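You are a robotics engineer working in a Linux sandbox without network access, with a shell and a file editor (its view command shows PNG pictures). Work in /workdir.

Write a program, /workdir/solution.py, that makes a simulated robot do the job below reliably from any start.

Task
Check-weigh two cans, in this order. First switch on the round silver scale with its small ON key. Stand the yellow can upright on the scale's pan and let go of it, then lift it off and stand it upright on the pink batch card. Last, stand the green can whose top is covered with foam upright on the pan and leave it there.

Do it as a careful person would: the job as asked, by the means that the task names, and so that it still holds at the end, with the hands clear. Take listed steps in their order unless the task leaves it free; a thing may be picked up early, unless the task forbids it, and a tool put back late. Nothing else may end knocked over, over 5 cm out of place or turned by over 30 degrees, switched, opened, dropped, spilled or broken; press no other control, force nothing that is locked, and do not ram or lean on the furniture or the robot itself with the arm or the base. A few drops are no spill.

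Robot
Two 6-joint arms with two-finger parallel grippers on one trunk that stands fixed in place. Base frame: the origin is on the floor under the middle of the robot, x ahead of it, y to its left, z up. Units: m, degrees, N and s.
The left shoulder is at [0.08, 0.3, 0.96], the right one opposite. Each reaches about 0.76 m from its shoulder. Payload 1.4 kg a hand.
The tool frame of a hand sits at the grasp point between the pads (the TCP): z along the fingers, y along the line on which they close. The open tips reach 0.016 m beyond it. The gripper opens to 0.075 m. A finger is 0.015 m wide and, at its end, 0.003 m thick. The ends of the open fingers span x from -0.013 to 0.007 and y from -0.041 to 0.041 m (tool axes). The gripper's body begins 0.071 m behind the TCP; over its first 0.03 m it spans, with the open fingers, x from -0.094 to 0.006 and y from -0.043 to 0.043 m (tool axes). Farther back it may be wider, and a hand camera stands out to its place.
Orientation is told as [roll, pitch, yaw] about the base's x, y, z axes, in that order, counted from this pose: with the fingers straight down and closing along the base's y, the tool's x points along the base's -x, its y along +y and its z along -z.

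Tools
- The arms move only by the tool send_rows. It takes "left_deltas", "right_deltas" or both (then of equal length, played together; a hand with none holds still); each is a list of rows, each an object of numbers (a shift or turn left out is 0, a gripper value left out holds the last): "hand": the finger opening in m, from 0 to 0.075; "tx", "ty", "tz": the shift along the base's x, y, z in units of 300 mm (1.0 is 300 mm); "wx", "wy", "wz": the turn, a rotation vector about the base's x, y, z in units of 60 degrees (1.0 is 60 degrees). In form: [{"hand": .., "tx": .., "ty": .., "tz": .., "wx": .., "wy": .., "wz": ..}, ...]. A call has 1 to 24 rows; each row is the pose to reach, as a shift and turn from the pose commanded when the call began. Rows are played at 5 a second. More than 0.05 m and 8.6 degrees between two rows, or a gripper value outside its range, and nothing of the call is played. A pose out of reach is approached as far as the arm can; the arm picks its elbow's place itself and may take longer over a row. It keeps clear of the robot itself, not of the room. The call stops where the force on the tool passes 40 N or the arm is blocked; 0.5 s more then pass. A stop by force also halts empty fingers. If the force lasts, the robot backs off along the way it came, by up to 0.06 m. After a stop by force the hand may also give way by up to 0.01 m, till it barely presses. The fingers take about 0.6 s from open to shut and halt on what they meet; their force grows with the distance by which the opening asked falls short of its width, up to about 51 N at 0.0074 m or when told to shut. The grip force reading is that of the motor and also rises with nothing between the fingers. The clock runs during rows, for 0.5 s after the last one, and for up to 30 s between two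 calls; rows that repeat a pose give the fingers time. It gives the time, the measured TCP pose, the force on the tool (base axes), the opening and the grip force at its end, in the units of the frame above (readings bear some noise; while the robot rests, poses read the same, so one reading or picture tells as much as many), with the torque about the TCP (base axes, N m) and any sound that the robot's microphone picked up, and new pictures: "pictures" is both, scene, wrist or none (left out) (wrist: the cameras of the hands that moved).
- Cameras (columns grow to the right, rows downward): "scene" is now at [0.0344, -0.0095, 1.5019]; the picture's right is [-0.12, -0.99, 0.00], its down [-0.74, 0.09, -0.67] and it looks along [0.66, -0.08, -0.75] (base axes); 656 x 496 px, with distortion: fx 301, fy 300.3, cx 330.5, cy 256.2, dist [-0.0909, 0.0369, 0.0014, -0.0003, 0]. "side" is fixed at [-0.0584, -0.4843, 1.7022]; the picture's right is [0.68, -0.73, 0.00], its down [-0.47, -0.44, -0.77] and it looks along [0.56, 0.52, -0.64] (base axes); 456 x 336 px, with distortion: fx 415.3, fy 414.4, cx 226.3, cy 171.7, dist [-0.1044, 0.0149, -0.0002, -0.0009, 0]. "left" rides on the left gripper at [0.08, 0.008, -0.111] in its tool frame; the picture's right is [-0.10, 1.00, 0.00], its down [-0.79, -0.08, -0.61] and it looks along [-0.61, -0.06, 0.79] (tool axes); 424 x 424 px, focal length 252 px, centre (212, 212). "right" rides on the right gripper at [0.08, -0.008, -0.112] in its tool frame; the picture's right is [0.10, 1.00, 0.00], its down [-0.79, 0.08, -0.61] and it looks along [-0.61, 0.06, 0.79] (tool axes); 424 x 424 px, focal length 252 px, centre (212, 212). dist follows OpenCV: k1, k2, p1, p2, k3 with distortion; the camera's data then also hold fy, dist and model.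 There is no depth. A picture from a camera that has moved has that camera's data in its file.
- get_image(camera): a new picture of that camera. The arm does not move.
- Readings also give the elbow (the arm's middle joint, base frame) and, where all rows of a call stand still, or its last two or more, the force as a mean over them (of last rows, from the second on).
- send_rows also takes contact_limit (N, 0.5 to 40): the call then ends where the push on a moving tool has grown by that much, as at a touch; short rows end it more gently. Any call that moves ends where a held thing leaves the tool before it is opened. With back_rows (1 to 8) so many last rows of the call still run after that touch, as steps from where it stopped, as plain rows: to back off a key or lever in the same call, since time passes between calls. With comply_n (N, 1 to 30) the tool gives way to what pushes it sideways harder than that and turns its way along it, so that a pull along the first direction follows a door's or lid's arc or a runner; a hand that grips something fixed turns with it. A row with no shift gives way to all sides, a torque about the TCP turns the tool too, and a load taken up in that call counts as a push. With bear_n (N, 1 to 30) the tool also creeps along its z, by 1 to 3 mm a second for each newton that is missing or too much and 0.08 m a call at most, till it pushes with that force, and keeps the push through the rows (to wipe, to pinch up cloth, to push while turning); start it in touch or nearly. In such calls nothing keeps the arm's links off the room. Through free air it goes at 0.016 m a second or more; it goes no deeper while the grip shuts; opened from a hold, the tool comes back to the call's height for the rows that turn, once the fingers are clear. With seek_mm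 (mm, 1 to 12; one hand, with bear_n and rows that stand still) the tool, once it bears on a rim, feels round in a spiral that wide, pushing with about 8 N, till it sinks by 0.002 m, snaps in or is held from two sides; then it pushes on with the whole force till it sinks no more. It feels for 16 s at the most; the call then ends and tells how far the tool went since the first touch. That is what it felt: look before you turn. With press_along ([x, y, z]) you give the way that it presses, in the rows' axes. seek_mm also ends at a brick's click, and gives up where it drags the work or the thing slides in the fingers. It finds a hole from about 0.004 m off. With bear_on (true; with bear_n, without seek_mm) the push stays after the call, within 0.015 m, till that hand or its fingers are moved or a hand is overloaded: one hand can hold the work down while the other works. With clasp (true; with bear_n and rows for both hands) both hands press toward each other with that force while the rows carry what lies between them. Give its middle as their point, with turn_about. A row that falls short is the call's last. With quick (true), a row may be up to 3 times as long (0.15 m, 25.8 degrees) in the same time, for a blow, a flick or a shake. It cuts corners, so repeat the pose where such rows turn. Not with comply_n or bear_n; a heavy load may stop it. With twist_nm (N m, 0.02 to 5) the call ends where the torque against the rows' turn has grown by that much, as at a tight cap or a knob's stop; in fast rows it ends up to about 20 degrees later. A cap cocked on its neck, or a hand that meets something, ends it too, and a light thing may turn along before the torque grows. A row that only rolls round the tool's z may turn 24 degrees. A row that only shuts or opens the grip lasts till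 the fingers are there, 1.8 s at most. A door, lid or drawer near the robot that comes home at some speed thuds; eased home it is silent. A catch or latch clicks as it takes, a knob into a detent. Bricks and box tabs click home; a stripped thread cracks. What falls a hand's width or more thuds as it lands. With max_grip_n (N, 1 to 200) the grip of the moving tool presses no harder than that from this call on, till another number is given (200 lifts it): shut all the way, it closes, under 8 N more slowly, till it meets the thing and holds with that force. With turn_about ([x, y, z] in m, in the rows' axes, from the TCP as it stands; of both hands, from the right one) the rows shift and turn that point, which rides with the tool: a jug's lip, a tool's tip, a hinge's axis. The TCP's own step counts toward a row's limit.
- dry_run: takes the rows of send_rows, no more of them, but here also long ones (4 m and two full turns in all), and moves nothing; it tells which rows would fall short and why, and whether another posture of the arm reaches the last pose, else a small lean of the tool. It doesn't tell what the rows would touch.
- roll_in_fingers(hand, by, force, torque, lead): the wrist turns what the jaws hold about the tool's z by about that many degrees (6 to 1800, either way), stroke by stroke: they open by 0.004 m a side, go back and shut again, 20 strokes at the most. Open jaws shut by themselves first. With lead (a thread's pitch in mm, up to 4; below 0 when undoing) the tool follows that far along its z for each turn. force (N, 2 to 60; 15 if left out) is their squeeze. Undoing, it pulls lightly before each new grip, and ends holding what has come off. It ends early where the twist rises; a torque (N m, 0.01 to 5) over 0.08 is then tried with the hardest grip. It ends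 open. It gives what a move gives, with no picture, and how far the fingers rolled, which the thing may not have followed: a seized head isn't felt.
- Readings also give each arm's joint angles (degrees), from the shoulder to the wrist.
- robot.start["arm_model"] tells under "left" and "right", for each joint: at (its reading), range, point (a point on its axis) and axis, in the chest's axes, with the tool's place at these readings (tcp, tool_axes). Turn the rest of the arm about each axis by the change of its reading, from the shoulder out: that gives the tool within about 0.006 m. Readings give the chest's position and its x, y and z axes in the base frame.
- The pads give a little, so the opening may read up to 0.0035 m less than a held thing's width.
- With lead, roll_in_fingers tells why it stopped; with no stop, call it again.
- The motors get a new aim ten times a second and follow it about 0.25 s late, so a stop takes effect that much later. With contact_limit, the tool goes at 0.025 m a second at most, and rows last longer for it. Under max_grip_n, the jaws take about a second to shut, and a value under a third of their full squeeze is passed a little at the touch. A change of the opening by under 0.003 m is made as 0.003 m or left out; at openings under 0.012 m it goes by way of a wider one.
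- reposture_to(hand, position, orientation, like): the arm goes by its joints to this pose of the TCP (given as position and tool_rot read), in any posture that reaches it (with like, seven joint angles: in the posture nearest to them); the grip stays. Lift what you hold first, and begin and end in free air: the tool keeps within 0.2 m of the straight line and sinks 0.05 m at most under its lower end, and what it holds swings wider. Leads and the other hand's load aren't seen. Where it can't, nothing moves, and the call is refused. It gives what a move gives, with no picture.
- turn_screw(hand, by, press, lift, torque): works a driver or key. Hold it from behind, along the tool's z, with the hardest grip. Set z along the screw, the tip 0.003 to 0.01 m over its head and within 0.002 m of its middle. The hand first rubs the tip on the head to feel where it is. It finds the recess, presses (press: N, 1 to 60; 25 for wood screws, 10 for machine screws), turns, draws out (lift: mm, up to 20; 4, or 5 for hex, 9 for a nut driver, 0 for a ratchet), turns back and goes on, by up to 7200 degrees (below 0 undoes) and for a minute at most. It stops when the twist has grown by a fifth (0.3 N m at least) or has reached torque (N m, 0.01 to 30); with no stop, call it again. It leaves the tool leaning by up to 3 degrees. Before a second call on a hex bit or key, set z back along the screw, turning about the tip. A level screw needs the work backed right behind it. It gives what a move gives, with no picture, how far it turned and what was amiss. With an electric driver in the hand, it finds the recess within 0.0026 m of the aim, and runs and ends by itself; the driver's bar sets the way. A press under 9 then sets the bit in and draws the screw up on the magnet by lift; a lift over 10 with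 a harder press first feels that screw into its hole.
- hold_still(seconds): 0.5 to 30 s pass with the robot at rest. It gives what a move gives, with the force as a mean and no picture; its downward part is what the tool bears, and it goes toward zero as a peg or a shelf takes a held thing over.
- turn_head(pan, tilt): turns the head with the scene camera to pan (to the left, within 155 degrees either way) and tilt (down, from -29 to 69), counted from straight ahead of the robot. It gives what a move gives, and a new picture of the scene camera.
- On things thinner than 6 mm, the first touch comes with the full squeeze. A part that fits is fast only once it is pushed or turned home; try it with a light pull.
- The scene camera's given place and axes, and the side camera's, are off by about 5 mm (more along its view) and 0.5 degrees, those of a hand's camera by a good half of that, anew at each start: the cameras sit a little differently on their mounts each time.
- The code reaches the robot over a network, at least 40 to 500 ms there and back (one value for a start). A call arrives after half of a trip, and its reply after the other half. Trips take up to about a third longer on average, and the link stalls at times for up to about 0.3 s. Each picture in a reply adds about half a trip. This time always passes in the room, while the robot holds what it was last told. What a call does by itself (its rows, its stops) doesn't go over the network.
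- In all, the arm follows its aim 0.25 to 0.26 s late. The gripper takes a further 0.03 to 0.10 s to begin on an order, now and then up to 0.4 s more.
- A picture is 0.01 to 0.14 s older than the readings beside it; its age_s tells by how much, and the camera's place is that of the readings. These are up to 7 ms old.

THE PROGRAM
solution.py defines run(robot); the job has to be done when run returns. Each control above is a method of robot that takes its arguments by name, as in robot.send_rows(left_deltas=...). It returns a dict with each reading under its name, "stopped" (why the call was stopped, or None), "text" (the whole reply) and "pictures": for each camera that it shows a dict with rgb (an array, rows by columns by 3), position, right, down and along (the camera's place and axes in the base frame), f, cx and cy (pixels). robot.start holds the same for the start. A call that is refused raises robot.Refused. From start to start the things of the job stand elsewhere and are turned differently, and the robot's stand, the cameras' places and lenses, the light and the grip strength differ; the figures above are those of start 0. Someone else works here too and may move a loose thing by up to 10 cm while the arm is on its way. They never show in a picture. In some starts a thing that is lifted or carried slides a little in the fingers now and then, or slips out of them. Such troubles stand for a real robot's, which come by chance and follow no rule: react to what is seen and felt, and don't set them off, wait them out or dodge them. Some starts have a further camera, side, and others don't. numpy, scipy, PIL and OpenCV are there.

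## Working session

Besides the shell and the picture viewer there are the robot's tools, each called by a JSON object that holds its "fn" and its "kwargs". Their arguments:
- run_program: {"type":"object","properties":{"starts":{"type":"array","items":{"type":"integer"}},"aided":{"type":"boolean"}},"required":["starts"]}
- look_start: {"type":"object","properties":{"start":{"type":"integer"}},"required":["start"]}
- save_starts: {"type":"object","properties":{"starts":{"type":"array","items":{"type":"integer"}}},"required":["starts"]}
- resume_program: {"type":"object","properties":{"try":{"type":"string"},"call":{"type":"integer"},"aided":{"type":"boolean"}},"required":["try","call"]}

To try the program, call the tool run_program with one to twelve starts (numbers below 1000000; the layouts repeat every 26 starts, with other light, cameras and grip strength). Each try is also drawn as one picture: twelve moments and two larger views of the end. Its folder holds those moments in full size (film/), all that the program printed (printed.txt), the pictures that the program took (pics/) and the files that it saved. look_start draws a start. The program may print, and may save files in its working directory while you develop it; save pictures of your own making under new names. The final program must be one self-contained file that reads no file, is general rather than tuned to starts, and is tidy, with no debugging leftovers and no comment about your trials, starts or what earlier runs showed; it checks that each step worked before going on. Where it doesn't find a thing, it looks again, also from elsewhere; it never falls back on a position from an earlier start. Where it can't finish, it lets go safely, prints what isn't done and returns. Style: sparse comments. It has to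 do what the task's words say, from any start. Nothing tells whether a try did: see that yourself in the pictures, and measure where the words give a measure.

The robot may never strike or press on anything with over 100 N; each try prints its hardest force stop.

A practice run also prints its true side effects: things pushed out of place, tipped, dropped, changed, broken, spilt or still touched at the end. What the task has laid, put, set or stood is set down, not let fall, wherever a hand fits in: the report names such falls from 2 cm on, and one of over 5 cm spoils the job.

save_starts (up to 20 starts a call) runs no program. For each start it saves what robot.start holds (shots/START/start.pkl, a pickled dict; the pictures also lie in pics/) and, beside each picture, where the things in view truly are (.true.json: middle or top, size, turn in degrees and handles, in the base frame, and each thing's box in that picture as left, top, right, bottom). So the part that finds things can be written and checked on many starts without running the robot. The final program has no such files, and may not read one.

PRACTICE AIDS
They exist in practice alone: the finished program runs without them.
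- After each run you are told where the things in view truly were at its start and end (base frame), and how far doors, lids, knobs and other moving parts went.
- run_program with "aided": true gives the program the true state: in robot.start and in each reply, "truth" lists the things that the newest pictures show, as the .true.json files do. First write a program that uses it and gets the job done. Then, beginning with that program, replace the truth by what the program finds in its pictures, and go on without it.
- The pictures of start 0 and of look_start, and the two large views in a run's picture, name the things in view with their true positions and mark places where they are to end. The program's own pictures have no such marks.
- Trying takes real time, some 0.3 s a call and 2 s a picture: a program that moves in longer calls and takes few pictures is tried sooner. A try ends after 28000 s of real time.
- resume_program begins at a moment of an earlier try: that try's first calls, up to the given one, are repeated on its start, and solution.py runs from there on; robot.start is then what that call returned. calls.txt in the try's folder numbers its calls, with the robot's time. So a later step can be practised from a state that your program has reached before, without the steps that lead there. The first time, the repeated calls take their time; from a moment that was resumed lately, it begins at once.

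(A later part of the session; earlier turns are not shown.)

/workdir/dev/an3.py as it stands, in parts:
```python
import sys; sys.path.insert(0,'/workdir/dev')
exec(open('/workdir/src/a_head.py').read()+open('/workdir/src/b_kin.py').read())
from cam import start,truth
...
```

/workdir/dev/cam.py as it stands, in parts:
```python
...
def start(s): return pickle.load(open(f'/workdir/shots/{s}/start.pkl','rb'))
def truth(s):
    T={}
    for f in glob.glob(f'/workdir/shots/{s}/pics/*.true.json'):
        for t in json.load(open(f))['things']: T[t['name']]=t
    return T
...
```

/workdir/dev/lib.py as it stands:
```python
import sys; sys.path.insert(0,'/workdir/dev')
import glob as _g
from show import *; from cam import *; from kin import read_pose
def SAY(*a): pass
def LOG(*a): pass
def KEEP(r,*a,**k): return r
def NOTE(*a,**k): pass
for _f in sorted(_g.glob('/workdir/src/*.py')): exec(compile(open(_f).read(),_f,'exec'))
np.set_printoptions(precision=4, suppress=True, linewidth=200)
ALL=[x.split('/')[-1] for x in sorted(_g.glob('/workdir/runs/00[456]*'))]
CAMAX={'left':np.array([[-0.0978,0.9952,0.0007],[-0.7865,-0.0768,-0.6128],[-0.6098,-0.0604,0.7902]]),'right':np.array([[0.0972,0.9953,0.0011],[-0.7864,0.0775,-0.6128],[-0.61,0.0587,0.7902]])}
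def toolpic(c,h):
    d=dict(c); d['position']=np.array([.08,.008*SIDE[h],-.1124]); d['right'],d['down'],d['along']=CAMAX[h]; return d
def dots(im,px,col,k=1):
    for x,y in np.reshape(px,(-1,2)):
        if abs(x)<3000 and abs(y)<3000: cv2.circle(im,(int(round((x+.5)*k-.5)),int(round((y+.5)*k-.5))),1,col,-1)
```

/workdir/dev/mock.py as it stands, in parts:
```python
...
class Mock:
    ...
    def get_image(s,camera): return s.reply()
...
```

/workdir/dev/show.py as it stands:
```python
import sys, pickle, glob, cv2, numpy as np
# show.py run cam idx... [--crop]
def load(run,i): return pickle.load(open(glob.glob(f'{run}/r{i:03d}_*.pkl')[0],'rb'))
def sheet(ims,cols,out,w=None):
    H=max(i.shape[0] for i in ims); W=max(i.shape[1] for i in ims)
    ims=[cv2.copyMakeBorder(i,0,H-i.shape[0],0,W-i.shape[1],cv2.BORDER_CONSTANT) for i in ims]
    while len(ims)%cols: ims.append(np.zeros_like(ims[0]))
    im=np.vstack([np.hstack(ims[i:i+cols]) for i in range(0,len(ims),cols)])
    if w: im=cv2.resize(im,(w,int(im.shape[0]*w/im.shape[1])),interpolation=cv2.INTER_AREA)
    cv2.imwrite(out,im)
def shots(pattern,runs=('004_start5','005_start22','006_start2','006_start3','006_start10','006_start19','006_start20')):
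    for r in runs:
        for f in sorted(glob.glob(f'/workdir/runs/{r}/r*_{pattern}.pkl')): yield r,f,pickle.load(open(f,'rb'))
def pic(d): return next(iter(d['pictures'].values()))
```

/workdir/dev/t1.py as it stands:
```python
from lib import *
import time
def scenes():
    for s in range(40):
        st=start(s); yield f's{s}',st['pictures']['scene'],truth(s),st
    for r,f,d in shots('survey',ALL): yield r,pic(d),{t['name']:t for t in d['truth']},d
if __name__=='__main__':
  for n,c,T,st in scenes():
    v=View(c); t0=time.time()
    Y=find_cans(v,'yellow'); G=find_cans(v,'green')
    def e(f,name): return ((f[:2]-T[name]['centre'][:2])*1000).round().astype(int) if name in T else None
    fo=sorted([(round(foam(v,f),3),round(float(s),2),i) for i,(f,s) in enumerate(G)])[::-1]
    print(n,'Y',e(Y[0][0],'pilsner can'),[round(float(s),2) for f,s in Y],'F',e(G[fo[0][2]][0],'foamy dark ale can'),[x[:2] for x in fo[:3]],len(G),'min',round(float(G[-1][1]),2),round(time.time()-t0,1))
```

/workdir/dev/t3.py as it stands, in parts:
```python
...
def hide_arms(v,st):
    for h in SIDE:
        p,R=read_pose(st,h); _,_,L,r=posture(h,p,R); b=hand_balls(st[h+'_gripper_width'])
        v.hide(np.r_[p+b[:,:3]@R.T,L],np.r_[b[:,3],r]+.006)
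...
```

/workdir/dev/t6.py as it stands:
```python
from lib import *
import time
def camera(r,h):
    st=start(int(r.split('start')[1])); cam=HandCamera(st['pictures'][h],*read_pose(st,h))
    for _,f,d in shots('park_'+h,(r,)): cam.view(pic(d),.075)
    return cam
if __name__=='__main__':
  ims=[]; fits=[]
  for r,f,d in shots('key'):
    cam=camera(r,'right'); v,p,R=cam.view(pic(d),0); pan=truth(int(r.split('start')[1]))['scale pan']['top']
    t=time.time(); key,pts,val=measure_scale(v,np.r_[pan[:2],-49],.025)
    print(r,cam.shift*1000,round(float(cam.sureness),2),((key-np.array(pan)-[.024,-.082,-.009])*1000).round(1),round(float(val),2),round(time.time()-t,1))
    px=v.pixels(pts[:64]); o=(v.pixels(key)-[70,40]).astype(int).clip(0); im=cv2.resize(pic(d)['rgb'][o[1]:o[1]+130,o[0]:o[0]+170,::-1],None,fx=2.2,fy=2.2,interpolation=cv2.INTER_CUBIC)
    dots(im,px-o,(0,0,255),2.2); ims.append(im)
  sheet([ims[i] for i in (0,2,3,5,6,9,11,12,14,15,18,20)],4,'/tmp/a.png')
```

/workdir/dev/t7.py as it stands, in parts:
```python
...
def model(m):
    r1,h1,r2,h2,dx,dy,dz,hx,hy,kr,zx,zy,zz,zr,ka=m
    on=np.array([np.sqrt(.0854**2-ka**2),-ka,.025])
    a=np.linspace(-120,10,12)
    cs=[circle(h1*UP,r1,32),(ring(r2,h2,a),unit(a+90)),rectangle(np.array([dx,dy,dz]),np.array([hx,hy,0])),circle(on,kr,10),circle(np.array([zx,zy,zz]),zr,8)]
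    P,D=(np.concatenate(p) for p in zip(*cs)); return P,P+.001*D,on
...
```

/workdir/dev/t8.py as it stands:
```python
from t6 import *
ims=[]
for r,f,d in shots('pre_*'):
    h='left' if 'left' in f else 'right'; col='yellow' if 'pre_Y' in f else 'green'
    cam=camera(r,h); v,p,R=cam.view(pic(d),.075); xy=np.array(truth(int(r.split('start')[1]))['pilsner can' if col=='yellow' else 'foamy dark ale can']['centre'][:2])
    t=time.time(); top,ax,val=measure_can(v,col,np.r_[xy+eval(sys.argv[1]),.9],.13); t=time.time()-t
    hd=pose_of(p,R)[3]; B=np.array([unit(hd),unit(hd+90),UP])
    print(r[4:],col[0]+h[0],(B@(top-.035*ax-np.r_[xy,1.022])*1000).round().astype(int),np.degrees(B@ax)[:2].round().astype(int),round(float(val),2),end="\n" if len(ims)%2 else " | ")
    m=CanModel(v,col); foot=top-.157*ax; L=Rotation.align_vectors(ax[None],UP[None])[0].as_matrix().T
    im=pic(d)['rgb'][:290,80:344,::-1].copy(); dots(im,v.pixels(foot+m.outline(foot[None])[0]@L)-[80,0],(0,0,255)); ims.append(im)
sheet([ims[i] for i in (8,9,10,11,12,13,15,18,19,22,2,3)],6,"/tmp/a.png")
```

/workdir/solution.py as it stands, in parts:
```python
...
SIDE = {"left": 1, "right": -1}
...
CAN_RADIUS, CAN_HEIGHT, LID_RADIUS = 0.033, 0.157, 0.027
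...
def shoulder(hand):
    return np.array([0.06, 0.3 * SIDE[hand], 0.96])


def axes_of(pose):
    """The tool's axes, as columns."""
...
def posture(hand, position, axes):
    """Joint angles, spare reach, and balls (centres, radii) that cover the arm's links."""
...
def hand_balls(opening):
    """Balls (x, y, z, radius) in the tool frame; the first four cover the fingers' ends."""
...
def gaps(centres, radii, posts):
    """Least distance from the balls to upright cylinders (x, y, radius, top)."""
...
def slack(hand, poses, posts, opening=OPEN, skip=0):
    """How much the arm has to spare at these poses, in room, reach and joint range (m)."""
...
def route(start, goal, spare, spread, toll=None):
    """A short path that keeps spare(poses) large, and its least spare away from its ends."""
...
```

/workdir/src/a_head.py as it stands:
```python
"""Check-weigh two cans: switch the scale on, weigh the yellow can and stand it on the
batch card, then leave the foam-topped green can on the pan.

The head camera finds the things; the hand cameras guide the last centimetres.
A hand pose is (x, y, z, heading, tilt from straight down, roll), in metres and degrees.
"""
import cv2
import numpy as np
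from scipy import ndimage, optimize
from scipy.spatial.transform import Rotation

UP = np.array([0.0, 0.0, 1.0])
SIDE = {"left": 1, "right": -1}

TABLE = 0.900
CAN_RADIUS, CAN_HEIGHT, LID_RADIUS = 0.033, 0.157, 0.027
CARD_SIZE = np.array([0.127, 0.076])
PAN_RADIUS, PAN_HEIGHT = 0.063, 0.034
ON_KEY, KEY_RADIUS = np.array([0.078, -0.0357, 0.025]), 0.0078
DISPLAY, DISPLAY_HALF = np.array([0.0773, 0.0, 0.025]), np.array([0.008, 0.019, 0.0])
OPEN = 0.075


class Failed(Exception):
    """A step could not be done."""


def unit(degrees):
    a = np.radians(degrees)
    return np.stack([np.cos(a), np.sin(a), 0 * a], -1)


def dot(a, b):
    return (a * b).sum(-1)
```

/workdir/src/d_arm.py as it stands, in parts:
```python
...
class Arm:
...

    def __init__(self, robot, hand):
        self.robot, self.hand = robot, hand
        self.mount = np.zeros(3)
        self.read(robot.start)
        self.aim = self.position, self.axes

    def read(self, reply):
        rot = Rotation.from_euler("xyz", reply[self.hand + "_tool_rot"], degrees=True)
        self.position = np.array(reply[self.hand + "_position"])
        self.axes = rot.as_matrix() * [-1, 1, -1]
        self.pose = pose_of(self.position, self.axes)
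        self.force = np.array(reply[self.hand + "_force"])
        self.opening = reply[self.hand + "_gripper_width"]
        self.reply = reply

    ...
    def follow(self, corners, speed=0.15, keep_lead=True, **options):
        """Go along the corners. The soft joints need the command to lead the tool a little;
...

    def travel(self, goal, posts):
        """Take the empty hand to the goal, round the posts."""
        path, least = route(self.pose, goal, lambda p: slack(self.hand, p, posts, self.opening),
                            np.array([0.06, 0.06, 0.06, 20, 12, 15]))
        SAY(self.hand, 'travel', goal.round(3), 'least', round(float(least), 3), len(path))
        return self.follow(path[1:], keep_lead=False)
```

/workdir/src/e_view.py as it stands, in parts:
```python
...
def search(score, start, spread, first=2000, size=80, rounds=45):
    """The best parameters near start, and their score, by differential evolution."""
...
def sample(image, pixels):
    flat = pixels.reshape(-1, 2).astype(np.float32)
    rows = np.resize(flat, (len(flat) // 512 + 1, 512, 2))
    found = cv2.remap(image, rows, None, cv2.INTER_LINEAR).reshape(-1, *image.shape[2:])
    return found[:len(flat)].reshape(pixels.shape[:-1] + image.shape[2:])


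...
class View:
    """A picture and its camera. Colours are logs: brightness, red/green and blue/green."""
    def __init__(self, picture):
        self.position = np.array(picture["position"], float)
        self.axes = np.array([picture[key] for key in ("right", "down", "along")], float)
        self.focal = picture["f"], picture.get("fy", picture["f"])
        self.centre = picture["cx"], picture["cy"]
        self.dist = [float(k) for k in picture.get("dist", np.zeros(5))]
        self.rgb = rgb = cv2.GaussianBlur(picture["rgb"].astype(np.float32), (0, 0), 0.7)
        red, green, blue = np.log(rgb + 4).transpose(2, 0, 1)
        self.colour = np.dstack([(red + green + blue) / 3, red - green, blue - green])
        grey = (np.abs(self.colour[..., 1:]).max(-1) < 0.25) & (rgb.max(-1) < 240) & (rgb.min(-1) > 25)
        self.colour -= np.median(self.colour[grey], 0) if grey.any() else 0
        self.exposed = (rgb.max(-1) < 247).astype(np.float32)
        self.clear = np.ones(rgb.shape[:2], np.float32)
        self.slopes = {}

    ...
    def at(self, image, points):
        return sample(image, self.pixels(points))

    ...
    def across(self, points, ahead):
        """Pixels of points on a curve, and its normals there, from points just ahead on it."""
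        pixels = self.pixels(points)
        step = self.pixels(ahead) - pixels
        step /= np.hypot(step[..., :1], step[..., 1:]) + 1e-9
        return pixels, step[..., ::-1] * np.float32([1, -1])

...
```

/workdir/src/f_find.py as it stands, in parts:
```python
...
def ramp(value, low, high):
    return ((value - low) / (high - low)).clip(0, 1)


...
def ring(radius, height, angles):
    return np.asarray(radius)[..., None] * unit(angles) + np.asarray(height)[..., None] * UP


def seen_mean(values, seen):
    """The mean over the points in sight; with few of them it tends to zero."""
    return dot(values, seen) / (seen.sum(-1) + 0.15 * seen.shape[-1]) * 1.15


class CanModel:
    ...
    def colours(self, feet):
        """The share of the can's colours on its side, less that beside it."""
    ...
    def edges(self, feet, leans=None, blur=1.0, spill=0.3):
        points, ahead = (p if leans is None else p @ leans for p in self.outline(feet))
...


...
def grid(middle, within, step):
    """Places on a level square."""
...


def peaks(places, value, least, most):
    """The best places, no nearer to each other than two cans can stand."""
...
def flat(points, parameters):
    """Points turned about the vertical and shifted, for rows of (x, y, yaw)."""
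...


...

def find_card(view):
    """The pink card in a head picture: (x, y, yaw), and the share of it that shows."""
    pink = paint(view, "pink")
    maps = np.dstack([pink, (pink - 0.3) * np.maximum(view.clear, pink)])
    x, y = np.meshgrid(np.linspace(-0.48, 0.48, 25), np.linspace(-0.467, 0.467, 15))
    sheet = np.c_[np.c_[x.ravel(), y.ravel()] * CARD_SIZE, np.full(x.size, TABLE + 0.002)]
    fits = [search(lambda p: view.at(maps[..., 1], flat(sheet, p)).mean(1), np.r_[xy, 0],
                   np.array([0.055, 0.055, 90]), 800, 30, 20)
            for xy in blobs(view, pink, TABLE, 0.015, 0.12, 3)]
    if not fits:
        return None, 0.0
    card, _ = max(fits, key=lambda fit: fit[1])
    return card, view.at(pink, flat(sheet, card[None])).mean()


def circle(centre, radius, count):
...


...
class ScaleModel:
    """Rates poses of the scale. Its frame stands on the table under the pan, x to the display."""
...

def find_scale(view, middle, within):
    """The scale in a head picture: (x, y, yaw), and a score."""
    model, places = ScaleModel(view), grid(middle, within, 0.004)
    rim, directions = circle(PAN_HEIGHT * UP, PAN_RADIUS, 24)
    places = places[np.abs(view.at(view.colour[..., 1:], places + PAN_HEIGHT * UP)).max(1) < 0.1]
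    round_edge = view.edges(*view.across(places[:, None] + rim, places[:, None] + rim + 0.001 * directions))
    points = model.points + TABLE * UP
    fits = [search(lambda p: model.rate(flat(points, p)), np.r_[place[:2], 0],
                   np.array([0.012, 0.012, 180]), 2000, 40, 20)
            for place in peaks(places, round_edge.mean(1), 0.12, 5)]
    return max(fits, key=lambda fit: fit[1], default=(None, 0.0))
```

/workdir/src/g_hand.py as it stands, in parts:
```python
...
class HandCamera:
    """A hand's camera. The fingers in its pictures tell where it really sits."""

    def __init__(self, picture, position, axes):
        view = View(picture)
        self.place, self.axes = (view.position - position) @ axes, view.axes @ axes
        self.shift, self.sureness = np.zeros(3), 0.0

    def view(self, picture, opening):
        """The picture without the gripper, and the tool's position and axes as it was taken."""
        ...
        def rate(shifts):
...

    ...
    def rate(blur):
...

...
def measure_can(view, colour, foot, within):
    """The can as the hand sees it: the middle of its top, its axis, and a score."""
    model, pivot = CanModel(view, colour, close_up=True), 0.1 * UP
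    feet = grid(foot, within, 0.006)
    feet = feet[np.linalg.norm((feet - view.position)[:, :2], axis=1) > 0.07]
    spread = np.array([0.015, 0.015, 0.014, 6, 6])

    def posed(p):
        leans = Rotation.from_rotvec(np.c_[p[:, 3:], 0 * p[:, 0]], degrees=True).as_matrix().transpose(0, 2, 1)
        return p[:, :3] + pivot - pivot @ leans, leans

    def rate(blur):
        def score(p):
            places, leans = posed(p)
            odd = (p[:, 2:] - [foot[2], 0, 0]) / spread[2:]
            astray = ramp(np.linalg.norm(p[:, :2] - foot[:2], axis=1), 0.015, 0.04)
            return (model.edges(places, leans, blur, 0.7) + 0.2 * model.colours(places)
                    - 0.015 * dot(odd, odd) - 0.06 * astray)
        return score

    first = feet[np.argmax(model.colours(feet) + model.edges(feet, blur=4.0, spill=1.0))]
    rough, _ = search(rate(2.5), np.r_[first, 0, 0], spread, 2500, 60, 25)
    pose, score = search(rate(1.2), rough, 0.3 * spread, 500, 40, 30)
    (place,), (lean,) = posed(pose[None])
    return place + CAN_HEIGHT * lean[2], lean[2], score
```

```bash
cd /workdir && cat > dev/ed.py <<'E'
def rep(f,*pairs):
    p='/workdir/src/'+f; s=open(p).read()
    for a,b in zip(pairs[::2],pairs[1::2]):
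        assert s.count(a)==1,(s.count(a),a)
        s=s.replace(a,b)
    open(p,'w').write(s)
def swap(f,a,b,new):
    p='/workdir/src/'+f; s=open(p).read(); i=s.index(a); j=s.index(b,i+1) if b else len(s)
    open(p,'w').write(s[:i]+new+s[j:])
E
cd dev && python3 - <<'E'
from ed import *
swap('g_hand.py','    first = feet[np.argmax','    (place,), (lean,)','''    nearness = 0.1 / np.linalg.norm((feet - view.position)[:, :2], axis=1)
    fits = []
    for first in [foot, *peaks(feet, (model.colours(feet) - 0.3) * nearness, 0, 2)]:
        rough, _ = search(rate(2.5), np.r_[first, 0, 0], spread, 3000, 60, 10)
        fits.append(search(rate(1.2), rough, 0.5 * spread, 1500, 60, 35))
    pose, score = max(fits, key=lambda fit: fit[1])
''')
E
python3 t8.py '[.06,-.06]'; echo;  python3 t8.py '[.008,-.006]'
```

```text
start5 yl [-8 -2 14] [-4  2] 0.69 | start5 yl [-4  0 15] [-2  2] 0.68
start5 gl [-5 -3  8] [-4 -2] 0.38 | start5 gl [ 0 -4 11] [-1 -2] 0.37
start22 yl [9 1 7] [-1 -1] 0.7 | start22 yl [5 2 4] [-3 -1] 0.68
start22 gl [ 1  2 -9] [1 0] 0.56 | start22 gl [10  3 -5] [4 0] 0.51
start2 yr [12 -6 -9] [2 1] 0.61 | start2 yr [10 -4 -8] [2 1] 0.68
start2 gl [-18  -5  21] [-3 -7] 0.33 | start2 gl [-16  -6  22] [-4 -7] 0.34
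start3 yl [ 8 -7 15] [-2  2] 0.63 | start3 yl [ 6 -7 12] [-3  2] 0.64
start3 gr [0 2 1] [-3  0] 0.53 | start3 gr [34 11 -7] [-2  0] 0.39
start10 yr [46 10 19] [ 1 -3] 0.36 | start10 yr [3 1 2] [-1 -4] 0.62
start10 gl [-5 -8 14] [-4 -5] 0.43 | start10 gl [-5 -7 10] [-4 -5] 0.41
start19 yr [11 -1 -3] [1 2] 0.76 | start19 yr [10 -4 -2] [1 2] 0.75
start19 gl [ 0 -2  4] [-3  2] 0.49 | start19 gl [1 0 3] [-1  1] 0.5
start20 yl [ 0 -1  5] [-3  0] 0.68 | start20 yl [3 2 6] [-2  0] 0.66
start20 gl [2 1 9] [-2 -1] 0.52 | start20 gl [-5  3  3] [-4 -1] 0.49

start5 yl [-8 -2 13] [-4  2] 0.75 | start5 yl [-4  0 15] [-2  2] 0.74
start5 gl [-5 -3  8] [-4 -2] 0.44 | start5 gl [ 1 -4 11] [-1 -2] 0.43
start22 yl [9 1 7] [-1 -1] 0.76 | start22 yl [6 2 4] [-2 -1] 0.74
start22 gl [ 1  2 -9] [1 0] 0.62 | start22 gl [10  3 -5] [4 0] 0.57
start2 yr [12 -6 -9] [2 1] 0.67 | start2 yr [ 9 -4 -8] [2 1] 0.74
start2 gl [-17  -6  21] [-3 -7] 0.36 | start2 gl [-16  -6  22] [-4 -7] 0.37
start3 yl [ 7 -7 15] [-2  2] 0.69 | start3 yl [ 6 -7 12] [-3  2] 0.69
start3 gr [0 2 1] [-3  0] 0.59 | start3 gr [2 3 2] [-3  0] 0.6
start10 yr [5 2 3] [ 0 -4] 0.69 | start10 yr [3 1 2] [-1 -4] 0.68
start10 gl [-5 -8 14] [-4 -5] 0.49 | start10 gl [-5 -7 10] [-4 -5] 0.47
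start19 yr [11 -1 -3] [1 2] 0.81 | start19 yr [10 -4 -2] [1 2] 0.81
start19 gl [ 0 -2  4] [-2  2] 0.55 | start19 gl [1 0 3] [-1  1] 0.56
start20 yl [ 2 -1  6] [ 0 -1] 0.74 | start20 yl [3 2 6] [-2  0] 0.72
start20 gl [2 1 8] [-2 -1] 0.58 | start20 gl [-5  3  3] [-4 -1] 0.55
```

```bash
cd /workdir/dev && python3 - <<'E'
from ed import *
swap('f_find.py','def find_scale',None,'''def find_scale(view, middle, within):
    """The scale, with nothing on its pan, in a head picture: (x, y, yaw), and a score."""
    model, places = ScaleModel(view), grid(middle, within, 0.004)
    light = view.colour[..., 0]
    rough = np.abs(cv2.GaussianBlur(light, (0, 0), 1) - cv2.GaussianBlur(light, (0, 0), 2))
    plain = ramp(np.abs(view.colour[..., 1:] - [0.02, 0]).max(-1), 0.1, 0.05) * ramp(rough, 0.03, 0.01)
    disc = ring(np.resize([0.02, 0.045, 0.045], 18), PAN_HEIGHT, np.arange(0, 360, 20.0))
    places = places[view.at(cv2.blur(plain, (9, 9)), places + PAN_HEIGHT * UP) > 0.4]
    if not len(places):
        return None, 0.0
    rim, directions = circle(PAN_HEIGHT * UP, PAN_RADIUS, 24)
    pixels, normals = view.across(places[:, None] + rim, places[:, None] + rim + 0.001 * directions)
    value = (seen_mean(view.edges(pixels, normals), sample(view.clear, pixels))
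             * view.at(plain, places[:, None] + disc).mean(1))
    points = model.points + TABLE * UP

    def rate(p):
        return model.rate(flat(points, p)) + 0.5 * view.at(plain, flat(disc + TABLE * UP, p)).mean(1) - 0.5

    fits = [search(rate, np.r_[place[:2], 0], np.array([0.008, 0.008, 180]), 2500, 40, 20)
            for place in peaks(places, value, 0.08, 5)]
    SAY([round(float(f[1]),2) for f in fits])
    return max(fits, key=lambda fit: fit[1], default=(None, 0.0))
''')
E
cat > t4.py <<'E'
from t3 import *
import lib
S=[]; got=[]
lib.SAY=lambda a: got.append(a)
for n,c,T,st in scenes():
    v=View(c); hide_arms(v,st); pan=np.array(T['scale pan']['top'][:2])
    t=time.time(); sc,val=find_scale(v,np.array([.6,0,.9]),[.35,.9]); t=time.time()-t
    S.append((round(float(val),2),n,((sc[:2]-pan)*1000).round().astype(int).tolist(),round((sc[2]+49+180)%360-180),got[-1]))
print(sorted(S)[:10]); print('best wrong',sorted([(sorted(s[4]+[0])[-2],s[1]) for s in S])[-5:],'rank',[int(np.argmax(s[4])) for s in S]); A=np.array([s[2]+[s[3]] for s in S]); print(np.median(A,0),np.abs(A).max(0),t)
E
python3 t4.py
```

```text
[(0.41, 's3', [34, -285], -114, [0.35, 0.41, 0.23, 0.07, 0.27]), (0.42, '005_start3', [-296, 731], -15, [0.33, 0.42, 0.3, 0.41, 0.17]), (0.42, '006_start3', [-295, 616], -33, [0.31, 0.42, 0.37, 0.28, 0.14]), (0.47, 's31', [-2, 17], -4, [0.47, 0.46, 0.27, 0.33, 0.27]), (0.52, '005_start16', [-1, -3], 2, [0.52, 0.29, 0.27, 0.33, 0.21]), (0.53, 's16', [4, -1], -1, [0.53, 0.27, 0.18, 0.33, 0.18]), (0.54, 's18', [8, 12], 0, [0.54, 0.35, 0.24, 0.28, 0.29]), (0.55, 's39', [9, 2], 1, [0.55, 0.41, 0.17, 0.38, 0.21]), (0.58, 's21', [-9, 3], 0, [0.32, 0.58, 0.21, 0.36, 0.23]), (0.58, 's29', [3, 3], 1, [0.58, 0.32, 0.38, 0.13, 0.25])]
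best wrong [(0.53, 's13'), (0.54, 's37'), (0.55, 's27'), (0.55, 's8'), (0.62, 's30')] rank [0, 0, 0, 1, 0, 0, 0, 0, 1, 0, 0, 0, 0, 1, 0, 0, 0, 0, 0, 0, 0, 1, 0, 0, 0, 0, 0, 0, 0, 0, 0, 0, 1, 0, 0, 0, 0, 0, 0, 0, 0, 0, 0, 0, 0, 0, 0, 1, 0, 0, 0, 1, 0, 1]
[2. 0. 0.] [296 731 114] 0.3702428340911865
```

```bash
cd /workdir/dev && cat > t5.py <<'E'
from t3 import *
ims=[]
for n,c,T,st in scenes():
    if n not in ('s3','006_start3','s31','s30','s29','005_start16'): continue
    v=View(c); hide_arms(v,st); pan=np.array(T['scale pan']['top'][:2]); m=ScaleModel(v); pts=m.points+TABLE*UP
    p,val=search(lambda p:m.rate(flat(pts,p)),np.r_[pan,-49],np.array([.025,.02,5]),1500,30,20)
    light=v.colour[...,0]; rough=np.abs(cv2.GaussianBlur(light,(0,0),1)-cv2.GaussianBlur(light,(0,0),2))
    D=flat(ring(np.resize([0.02, 0.045, 0.045], 18), .934, np.arange(0, 360, 20.0)),p[None])[0]
    print(n,round(float(val),2),'u',np.percentile(v.at(v.colour,D)[:,1],[10,50,90]),'v',np.percentile(v.at(v.colour,D)[:,2],[10,50,90]),np.percentile(v.at(rough,D),[10,50,90]))
    u=v.pixels(np.r_[pan,.92]).astype(int); o=u-[45,40]; k=5.5
    def crop(a): return cv2.resize(a[o[1]:o[1]+75,o[0]:o[0]+90],None,fx=k,fy=k,interpolation=cv2.INTER_CUBIC)
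    im=crop(c['rgb'][...,::-1].copy()); dots(im,v.pixels(flat(pts[:64],p[None]))-o,(0,0,255),k); ims+=[im]
sheet(ims,3,'/tmp/a.png')
E
python3 t5.py
```

```text
s3 0.57 u [-0.0535 -0.0065  0.0173] v [0.0157 0.0263 0.0612] [0.0021 0.011  0.048 ]
s29 0.64 u [-0.0038 -0.      0.0181] v [0.0096 0.0247 0.0303] [0.0023 0.0071 0.0184]
s30 0.79 u [-0.0202  0.0029  0.015 ] v [0.0128 0.0224 0.0314] [0.0021 0.0049 0.0184]
s31 0.61 u [0.0349 0.0477 0.053 ] v [-0.0033  0.0044  0.0147] [0.0026 0.0083 0.0419]
005_start16 0.62 u [0.0281 0.0415 0.0537] v [0.0014 0.0114 0.0261] [0.0021 0.0041 0.0344]
006_start3 0.6 u [-0.0654 -0.0078  0.0172] v [0.0167 0.0314 0.0822] [0.0042 0.0172 0.0624]
```

View /tmp/a.png

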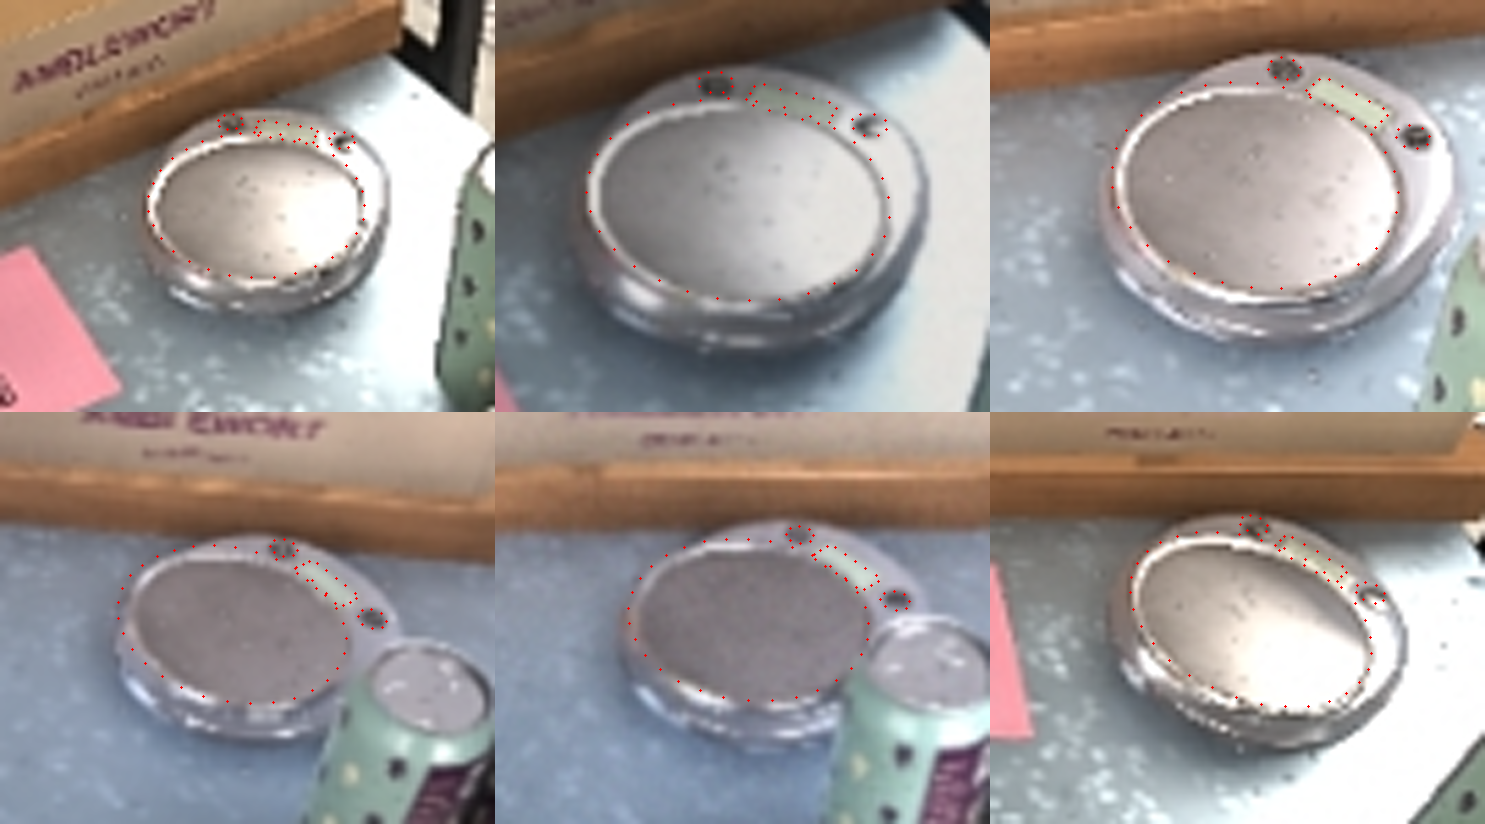

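```bash
cd /workdir/dev && python3 - <<'E'
from ed import *
rep('e_view.py','''        self.exposed =''','''        self.colour[rgb.min(-1) > 232, 1:] = 0
        self.exposed =''')
swap('f_find.py','def find_scale',None,'''def find_scale(view, middle, within):
    """The scale, with nothing on its pan, in a head picture: (x, y, yaw), and a score."""
    model, places = ScaleModel(view), grid(middle, within, 0.004)
    light, red, blue = np.moveaxis(view.colour, -1, 0)
    rough = np.abs(cv2.GaussianBlur(light, (0, 0), 1) - cv2.GaussianBlur(light, (0, 0), 2))
    plain = ramp(np.maximum(np.abs(red - 0.02), np.abs(blue)), 0.11, 0.06) * ramp(rough, 0.06, 0.015)
    table = np.maximum(ramp(blue - red, 0.06, 0.14) * ramp(red, -0.02, -0.06), 1 - view.exposed)
    angles = np.arange(0, 360, 15.0)
    disc, round_it = ring(np.resize([0.02, 0.045, 0.045], 24), PAN_HEIGHT, angles), ring(0.125, 0.0, angles)
    body = [unit(angles + step) * BODY_HALF + BODY + TABLE * UP for step in (0, 1)]
    places = places[view.at(cv2.blur(plain, (9, 9)), places + PAN_HEIGHT * UP) > 0.4]
    if not len(places):
        return None, 0.0

    def setting(where):
        return view.at(plain, where[:, None] + disc).mean(1) * ramp(
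            view.at(table, where[:, None] + round_it).mean(1), -0.3, 0.3)

    def rate(p):
        outline = view.edges(*view.across(*(flat(points, p) for points in body)), blur=1.5).mean(1)
        return (model.rate(flat(model.points + TABLE * UP, p)) + 0.5 * outline
                + 0.5 * setting(np.c_[p[:, :2], np.full(len(p), TABLE)]) - 0.5)

    rim = [places[:, None] + ring(PAN_RADIUS, PAN_HEIGHT, angles + step) for step in (0, 1)]
    pixels, normals = view.across(*rim)
    value = seen_mean(view.edges(pixels, normals), sample(view.clear, pixels)) * setting(places)
    fits = [search(rate, np.r_[place[:2], 0], np.array([0.008, 0.008, 180]), 2500, 40, 20)
            for place in peaks(places, value, 0.08, 5)]
    SAY([round(float(f[1]),2) for f in fits])
    return max(fits, key=lambda fit: fit[1], default=(None, 0.0))
''')
rep('a_head.py','OPEN =','BODY, BODY_HALF = np.array([0.022, 0.0, 0.014]), np.array([0.0885, 0.0755, 0.0])\nOPEN =')
E
python3 t4.py
```

```text
[(0.67, 's3', [2, -4], 1, [0.67, 0.33, 0.41, 0.36, 0.24]), (0.7, '006_start3', [1, -1], 2, [0.7, 0.66, 0.27, 0.2, 0.32]), (0.71, '005_start3', [2, 0], 2, [0.71, 0.21, 0.25, 0.67, 0.34]), (0.71, 's31', [-4, 16], -2, [0.71, 0.5, 0.47, 0.5, 0.58]), (0.72, '005_start16', [3, 0], -1, [0.72, 0.48, 0.49, 0.45, 0.39]), (0.73, 's16', [5, -1], -1, [0.73, 0.51, 0.33, 0.29, 0.49]), (0.74, 's18', [6, 10], 2, [0.74, 0.37, 0.37, 0.29, 0.52]), (0.78, '006_start2', [0, -8], 4, [0.78, 0.5, 0.49, 0.43, 0.42]), (0.79, '005_start2', [3, -5], 1, [0.79, 0.49, 0.48, 0.42, 0.42]), (0.79, 's25', [6, -4], 3, [0.79, 0.37, 0.42, 0.4, 0.34])]
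best wrong [(0.65, 's17'), (0.65, 's8'), (0.66, '006_start3'), (0.66, 's37'), (0.67, '005_start3')] rank [0, 0, 0, 0, 0, 0, 0, 0, 2, 0, 0, 0, 0, 0, 0, 0, 0, 0, 0, 0, 0, 0, 0, 0, 0, 0, 0, 0, 0, 0, 0, 0, 0, 0, 0, 0, 0, 0, 0, 0, 0, 0, 0, 0, 0, 0, 0, 0, 0, 0, 0, 0, 0, 0]
[3. 0. 1.] [15 16  4] 0.48684167861938477
```

```bash
cd /workdir/dev && sed -i 's/    SAY(\[round(float(f\[1\]),2) for f in fits\])/    SAY(fits)/' ../src/f_find.py && cat > t4.py <<'E'
from t3 import *
import lib
S=[]; got=[]; W=[]
lib.SAY=lambda a: got.append(a)
for n,c,T,st in scenes():
    v=View(c); hide_arms(v,st); pan=np.array(T['scale pan']['top'][:2])
    sc,val=find_scale(v,np.array([.6,0,.9]),[.35,.9])
    W+=[(round(float(s-val),2),round(float(s),2),n,(p[:2]-pan).round(2).tolist(),round(p[2])) for p,s in got[-1] if np.linalg.norm(p[:2]-sc[:2])>.01]
print(sorted(W)[::-1][:12])
E
python3 t4.py; sed -i '/    SAY(fits)/d' ../src/f_find.py
```

```text
[(-0.04, 0.66, '006_start3', [-0.3, 0.59], 78), (-0.05, 0.67, '005_start3', [-0.29, 0.59], 78), (-0.13, 0.58, 's31', [-0.34, 0.34], 89), (-0.21, 0.58, 's39', [-0.3, 0.48], 69), (-0.21, 0.51, 's16', [0.08, -0.25], -28), (-0.21, 0.5, 's31', [0.16, 0.88], 49), (-0.21, 0.5, 's31', [-0.31, 0.64], -107), (-0.22, 0.59, 's21', [-0.34, 0.32], 70), (-0.22, 0.52, 's18', [0.15, 0.88], 50), (-0.23, 0.49, 's16', [0.02, 0.27], -130), (-0.23, 0.49, '005_start16', [0.15, 0.87], 50), (-0.24, 0.57, 's2', [0.07, -0.26], -55)]
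```

```bash
cd /workdir
cd dev && python3 - <<'E'
from ed import *
swap('d_arm.py','    def __init__','    def read(','''    def __init__(self, robot, hand):
        self.robot, self.hand = robot, hand
        self.read(robot.start)
        self.aim = self.position, self.axes
        self.camera = HandCamera(robot.start["pictures"][hand], self.position, self.axes)

''')
swap('d_arm.py','    def travel(',None,'''    def balls(self):
        _, _, links, radii = posture(self.hand, self.position, self.axes)
        balls = hand_balls(self.opening)
        return np.r_[self.position + balls[:, :3] @ self.axes.T, links], np.r_[balls[:, 3], radii]

    def look(self):
        picture = KEEP(self.robot.get_image(camera=self.hand), self.hand, arm=self)["pictures"][self.hand]
        return self.camera.view(picture, self.opening)[0]

    def travel(self, goal, posts):
        """Take the empty hand to the goal, round the posts."""
        path, least = route(self.pose, goal, lambda p: slack(self.hand, p, posts, self.opening),
                            np.array([0.06, 0.06, 0.06, 20, 12, 15]))
        SAY(self.hand, 'travel', goal.round(3), 'least', round(float(least), 3), len(path))
        return self.follow(path[1:], keep_lead=False)
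''')
rep('f_find.py','''def find_card(view):
    """The pink card in a head picture: (x, y, yaw), and the share of it that shows."""''','''def find_board(view, middle):
    """How far ahead the wooden board at the back of the table begins."""
    _, red, blue = np.moveaxis(view.colour, -1, 0)
    wood = ramp(red, 0.14, 0.2) * ramp(blue, -0.1, -0.18)
    x, y = np.meshgrid(middle[0] + np.arange(0, 0.4, 0.003), middle[1] + np.arange(-0.1, 0.4, 0.02))
    hits = view.at(wood, np.dstack([x, y, 0 * x + TABLE])) > 0.5
    return np.median(np.where(hits, x, x.max()).min(1))


def find_card(view):
    """The pink card in a head picture: (x, y, yaw), and the share of it that shows."""''')
E
cd .. && cat > src/h_grasp.py <<'E'

# ---------------------------------------------------------------- choosing grasps

TILTS = np.arange(50, 91, 5.0)
GRASP_HEIGHT, STAND_OFF, LIFT = 0.122, 0.085, 0.025
FINGERTIP, FINGERTIP_RADIUS = np.array([-0.003, 0.0, 0.006]), 0.01


def shifted(pose, ahead=0.0, up=0.0):
    """The pose moved along its heading and upward."""
    shift = np.asarray(ahead)[..., None] * unit(pose[..., 3]) + np.asarray(up)[..., None] * UP
    return pose + np.concatenate([shift, 0 * shift], -1)


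def can_post(foot):
    return foot[0], foot[1], CAN_RADIUS, foot[2] + CAN_HEIGHT


def side_grasps(hand, feet, posts, tilts=TILTS, step=5):
    """For each place and tilt, the best pose to take or leave a can there, and its slack."""
    feet = np.atleast_2d(feet)
    turns = np.arange(-70, 71, step)
    towards = feet - shoulder(hand)
    poses = np.zeros((len(feet), len(tilts), len(turns), 6))
    poses[..., :3] = (feet + GRASP_HEIGHT * UP)[:, None, None]
    poses[..., 3] = np.degrees(np.arctan2(towards[:, 1], towards[:, 0]))[:, None, None] + turns
    poses[..., 4] = np.asarray(tilts)[:, None]
    moves = [(0.006, -0.004), (0.004, LIFT), (-STAND_OFF / 2, 0), (-STAND_OFF, 0)]
    spare = np.min([slack(hand, shifted(poses, *move), posts) for move in moves], 0)
    value = np.minimum(spare, 0.028) + 0.05 * spare - 3e-5 * np.abs(turns)
    best = value.argmax(-1)[..., None]
    return (np.take_along_axis(poses, best[..., None], 2)[:, :, 0],
            np.take_along_axis(value, best, 2)[..., 0] - 5e-5 * np.abs(np.asarray(tilts) - 65))


def plan_move(foot, goal, posts, spots):
    """The hand, its grasp, and where to take the can: to the goal or, if no hand serves
    both ends well, to a free spot from where the goal can be served."""
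    ends = {hand: side_grasps(hand, [foot, goal], posts) for hand in SIDE}

    def best(values):
        hand = max(SIDE, key=lambda h: values[h].max())
        return values[hand].max(), hand, ends[hand][0][0, values[hand].argmax()]

    value, hand, grasp = best({h: ends[h][1].min(0) for h in SIDE})
    if value < 0.018 and len(spots):
        between = {h: side_grasps(h, spots, posts, step=14)[1] for h in SIDE}
        there, onward = (np.max([np.minimum(between[h], ends[h][1][end]).max(1) for h in SIDE], 0)
                         for end in (0, 1))
        detour = np.linalg.norm(spots - foot, axis=1) + np.linalg.norm(spots - goal, axis=1)
        worth = np.minimum(there, onward) + 0.2 * np.maximum(there, onward) - 0.01 * detour
        i = worth.argmax()
        if min(there[i], onward[i]) > value + 0.005:
            _, hand, grasp = best({h: np.minimum(between[h][i], ends[h][1][0]) for h in SIDE})
            return hand, grasp, spots[i], min(there[i], onward[i])
    return hand, grasp, None, value


def fingertip(poses):
    """The lowest point of the shut fingers' round end, from the TCP."""
    axes = axes_of(poses)
    down = -axes[..., 2, :] * [1, 0, 1]
    point = FINGERTIP + FINGERTIP_RADIUS * down / np.linalg.norm(down, axis=-1, keepdims=True)
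    return (axes @ point[..., None])[..., 0]


def plan_press(key, posts):
    """The hand and pose that put the shut fingers on the key with the scale in the hand's view."""
    angles = np.stack(np.meshgrid(np.arange(-90, 91, 5.0), np.arange(15, 56, 5.0),
                                  np.arange(-90, 91, 10.0)), -1).reshape(-1, 3)
    poses = np.c_[np.zeros((len(angles), 3)), angles]
    poses[:, :3] = key - fingertip(poses)
    sight = axes_of(poses) @ [0.08, 0, -0.125]
    elevation = np.degrees(np.arcsin(sight[:, 2] / 0.148))
    poses, elevation = poses[elevation > 22], elevation[elevation > 22]
    options = []
    for hand in SIDE:
        spare = np.min([slack(hand, shifted(poses, up=up), posts, 0, 4) for up in (0, 0.04, 0.08)], 0)
        value = np.minimum(spare, 0.03) - 1e-4 * poses[:, 4] + 2.5e-4 * np.minimum(elevation, 42)
        options.append((value.max(), hand, poses[value.argmax()], spare[value.argmax()]))
    return max(options, key=lambda option: option[0])[1:]
E
cat > dev/p1.py <<'E'
from lib import *
import time
def world(s):
    T=truth(s); pan=np.array(T['scale pan']['top'][:2]); g=lambda n:np.r_[T[n]['centre'][:2],.9]
    fix=[(*(pan+d),.033,1.057) for d in [(-.16,-.046),(-.166,-.116),(-.154,-.187),(-.152,-.266),(-.152,-.34),(-.152,-.41)]]+[(pan[0]-.205,pan[1]+y,.015,.96) for y in np.arange(-.04,.13,.04)]+[(pan[0]+.118+5,0,5,1.0)]
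    return pan,g('pilsner can'),g('foamy dark ale can'),g('batch card'),fix
if __name__=='__main__':
  for s in range(26):
    pan,Y,F,C,fix=world(s); P=np.r_[pan,.934]; body=(*(pan+[.014,-.017]),.09,.934); t=time.time()
    h,p,sl=plan_press(np.r_[pan+[.024,-.082],.925],fix[:-1]+[(*pan,.062,.926),can_post(Y),can_post(F)])
    out=f'{s} {pan} key {h[0]} {p[3:].astype(int)} {sl*1000:.0f} |'
    for a,b,o in ((Y,P,F),(P,C,F),(F,P,C)):
        posts=fix+[body,can_post(o)]
        spots=grid(np.r_[pan+[-.03,.28],.9],[.12,.2],.03); spots=spots[(gaps(spots[:,None]+.01*UP,.033,posts+[(*C[:2],.075,1)])>.03)]
        for i in range(3):
            h,g,sp,v=plan_move(a,b,posts,spots); out+=f' {h[0]}{g[4]:.0f}:{v*1000:.0f}'
            if sp is None: break
            a=sp; out+='>'
        out+=' |'
    print(out,round(time.time()-t,1))
E
cd dev && python3 p1.py
```

```text
0 [ 0.552 -0.213] key r [-20  20  90] 33 | r65:29 | r65:29 | l85:28 | 0.4
1 [ 0.552 -0.213] key r [-20  20  90] 33 | r65:29 | r65:29 | l85:28 | 0.4
2 [ 0.652 -0.063] key r [ 0 40 80] 11 | l85:28 | l85:28 | l85:28 | 0.4
3 [ 0.552 -0.413] key r [-20  30  80] 30 | r65:30 | r65:30 | r65:29 | 0.4
4 [ 0.552 -0.213] key r [-20  20  90] 33 | r65:29 | r65:29 | r70:29 | 0.4
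5 [ 0.652 -0.163] key r [ 25  40 -70] 17 | r85:24 | r85:21 | l65:24> r85:24 | 0.9
6 [ 0.652 -0.113] key r [ 5 40 80] 14 | r85:24 | r85:21 | l90:19 | 0.4
7 [ 0.552 -0.213] key r [-20  20  90] 33 | r65:29 | r65:29 | l85:28 | 0.4
8 [ 0.552 -0.213] key r [-20  20  90] 33 | r65:29 | r65:29 | r65:29 | 0.4
9 [ 0.652 -0.163] key r [ 25  40 -70] 17 | r85:24 | r85:24 | l55:24> r85:24 | 0.9
10 [ 0.552 -0.213] key r [-20  20  90] 33 | r70:29 | r65:29 | r65:29 | 0.3
11 [ 0.552 -0.213] key r [-20  20  90] 33 | r65:29 | r65:29 | r65:29 | 0.3
12 [ 0.552 -0.213] key r [-20  20  90] 33 | r65:29 | r65:29 | r65:29 | 0.3
13 [ 0.552 -0.213] key r [-20  20  90] 33 | r65:29 | r65:29 | r70:29 | 0.3
14 [ 0.552 -0.213] key r [-20  20  90] 33 | r65:29 | r65:29 | l85:28 | 0.3
15 [ 0.552 -0.213] key r [-20  20  90] 33 | r65:29 | r65:29 | l85:28 | 0.3
16 [ 0.652 -0.113] key r [ 5 40 80] 14 | r85:24 | r90:19 | l90:19 | 0.3
17 [ 0.552 -0.213] key r [-20  20  90] 33 | r65:29 | r65:29 | r65:29 | 0.3
18 [ 0.652 -0.113] key r [ 5 40 80] 14 | r85:24 | r85:19 | l90:19 | 0.3
19 [ 0.552 -0.213] key r [-20  20  90] 33 | r55:28 | r65:29 | r65:29 | 0.3
20 [ 0.652 -0.113] key r [ 5 40 80] 14 | l90:19 | r85:21 | l90:19 | 0.3
21 [ 0.652 -0.113] key r [ 5 40 80] 14 | r75:22 | r85:21 | l90:19 | 0.3
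22 [ 0.652 -0.163] key r [ 25  40 -70] 17 | r85:24 | r85:24> l75:29 | r85:24 | 0.6
23 [ 0.652 -0.163] key r [ 25  40 -70] 17 | r85:24 | r85:24 | l65:24> r85:24 | 0.9
24 [ 0.552 -0.213] key r [-20  20  90] 33 | r65:29 | r65:29 | r65:29 | 0.4
25 [ 0.652 -0.113] key r [ 5 40 80] 14 | l90:19 | r85:21 | l90:19 | 0.4
```

```bash
cd /workdir/dev && cat > p2.py <<'E'
from p1 import *
for s in (2,6,5,0):
    pan,Y,F,C,fix=world(s); key=np.r_[pan+[.024,-.082],.925]; posts=fix[:-1]+[(*pan,.062,.926),can_post(Y),can_post(F)]
    A=np.stack(np.meshgrid(np.arange(-90,91,2.5),np.arange(15,66,2.5),np.arange(-110,111,10.)),-1).reshape(-1,3)
    P=np.c_[np.zeros((len(A),3)),A]; P[:,:3]=key-fingertip(P); el=np.degrees(np.arcsin((axes_of(P)@[.08,0,-.125])[:,2]/.148))
    sl=slack('right',P,posts,0,4); q,reach,L,r=posture('right',P[:,:3],axes_of(P)); s8=slack('right',shifted(P,up=.06),posts,0,4)
    for sg in (-1,1):
      for e in (20,30,38):
        v=np.where((el>e)&(P[:,5]*sg>0),np.minimum(sl,s8),-1); i=v.argmax()
        print(s,P[i,3:],'el',el[i].round(),'sl',(sl[i]*1000).round(),(s8[i]*1000).round(),'reach',(reach[i]*1000).round(),'links',(gaps(L[i],np.array(r),posts)*1000).round(),q[i].round())
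E
python3 p2.py
```

```text
2 [ 47.5  45.  -60. ] el 24.0 sl 18.0 16.0 reach 32.0 links 18.0 [ 11.  50.  54.  37.  25. -88.]
2 [ 42.5  40.  -80. ] el 36.0 sl 14.0 16.0 reach 32.0 links 14.0 [  12.   50.   54.   40.   19. -104.]
2 [ 40.   37.5 -90. ] el 42.0 sl 14.0 13.0 reach 29.0 links 15.0 [  13.   50.   53.   43.   16. -112.]
2 [ 7.5 40.  80. ] el 36.0 sl 17.0 18.0 reach 34.0 links 17.0 [11. 50. 55. 35. -2. 83.]
2 [ 7.5 40.  80. ] el 36.0 sl 17.0 18.0 reach 34.0 links 17.0 [11. 50. 55. 35. -2. 83.]
2 [ 5.  37.5 90. ] el 42.0 sl 17.0 15.0 reach 31.0 links 17.0 [12. 50. 54. 39. -4. 95.]
6 [ 40.   42.5 -60. ] el 26.0 sl 18.0 19.0 reach 35.0 links 18.0 [  7.  48.  56.  38.  21. -85.]
6 [ 25.   37.5 -80. ] el 38.0 sl 18.0 19.0 reach 35.0 links 18.0 [ 11.  48.  56.  39.   8. -91.]
6 [ 25.  35. -90.] el 44.0 sl 18.0 15.0 reach 32.0 links 20.0 [  11.   49.   54.   43.    8. -102.]
6 [ 2.5 40.  70. ] el 32.0 sl 19.0 20.0 reach 36.0 links 19.0 [ 7. 48. 57. 35. -3. 73.]
6 [ 2.5 40.  70. ] el 32.0 sl 19.0 20.0 reach 36.0 links 19.0 [ 7. 48. 57. 35. -3. 73.]
6 [10.  37.5 90. ] el 42.0 sl 19.0 19.0 reach 35.0 links 19.0 [ 5. 49. 56. 38.  3. 86.]
5 [ 20.   42.5 -50. ] el 23.0 sl 23.0 23.0 reach 40.0 links 23.0 [  6.  46.  59.  33.   9. -60.]
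5 [ 25.  35. -90.] el 44.0 sl 18.0 20.0 reach 37.0 links 21.0 [   5.   47.   58.   42.   11. -106.]
5 [ 25.  35. -90.] el 44.0 sl 18.0 20.0 reach 37.0 links 21.0 [   5.   47.   58.   42.   11. -106.]
5 [-15.   42.5  50. ] el 23.0 sl 23.0 22.0 reach 39.0 links 23.0 [  5.  47.  59.  34. -14.  65.]
5 [ 5. 40. 70.] el 32.0 sl 21.0 21.0 reach 38.0 links 21.0 [ 1. 48. 58. 35.  3. 67.]
5 [10.  37.5 90. ] el 42.0 sl 20.0 20.0 reach 36.0 links 20.0 [-1. 48. 57. 38.  6. 82.]
0 [ 62.5  42.5 -40. ] el 20.0 sl 43.0 43.0 reach 64.0 links 57.0 [  -8.   37.   71.   55.   40. -105.]
0 [ 55.   32.5 -50. ] el 32.0 sl 41.0 41.0 reach 63.0 links 68.0 [  -5.   35.   71.   56.   28. -105.]
0 [ 50.   27.5 -60. ] el 39.0 sl 41.0 40.0 reach 63.0 links 70.0 [  -3.   35.   71.   57.   22. -109.]
0 [ 35.  30. 110.] el 55.0 sl 43.0 44.0 reach 64.0 links 52.0 [-10.  38.  71.  49.  21.  69.]
0 [ 35.  30. 110.] el 55.0 sl 43.0 44.0 reach 64.0 links 52.0 [-10.  38.  71.  49.  21.  69.]
0 [ 35.  30. 110.] el 55.0 sl 43.0 44.0 reach 64.0 links 52.0 [-10.  38.  71.  49.  21.  69.]
```

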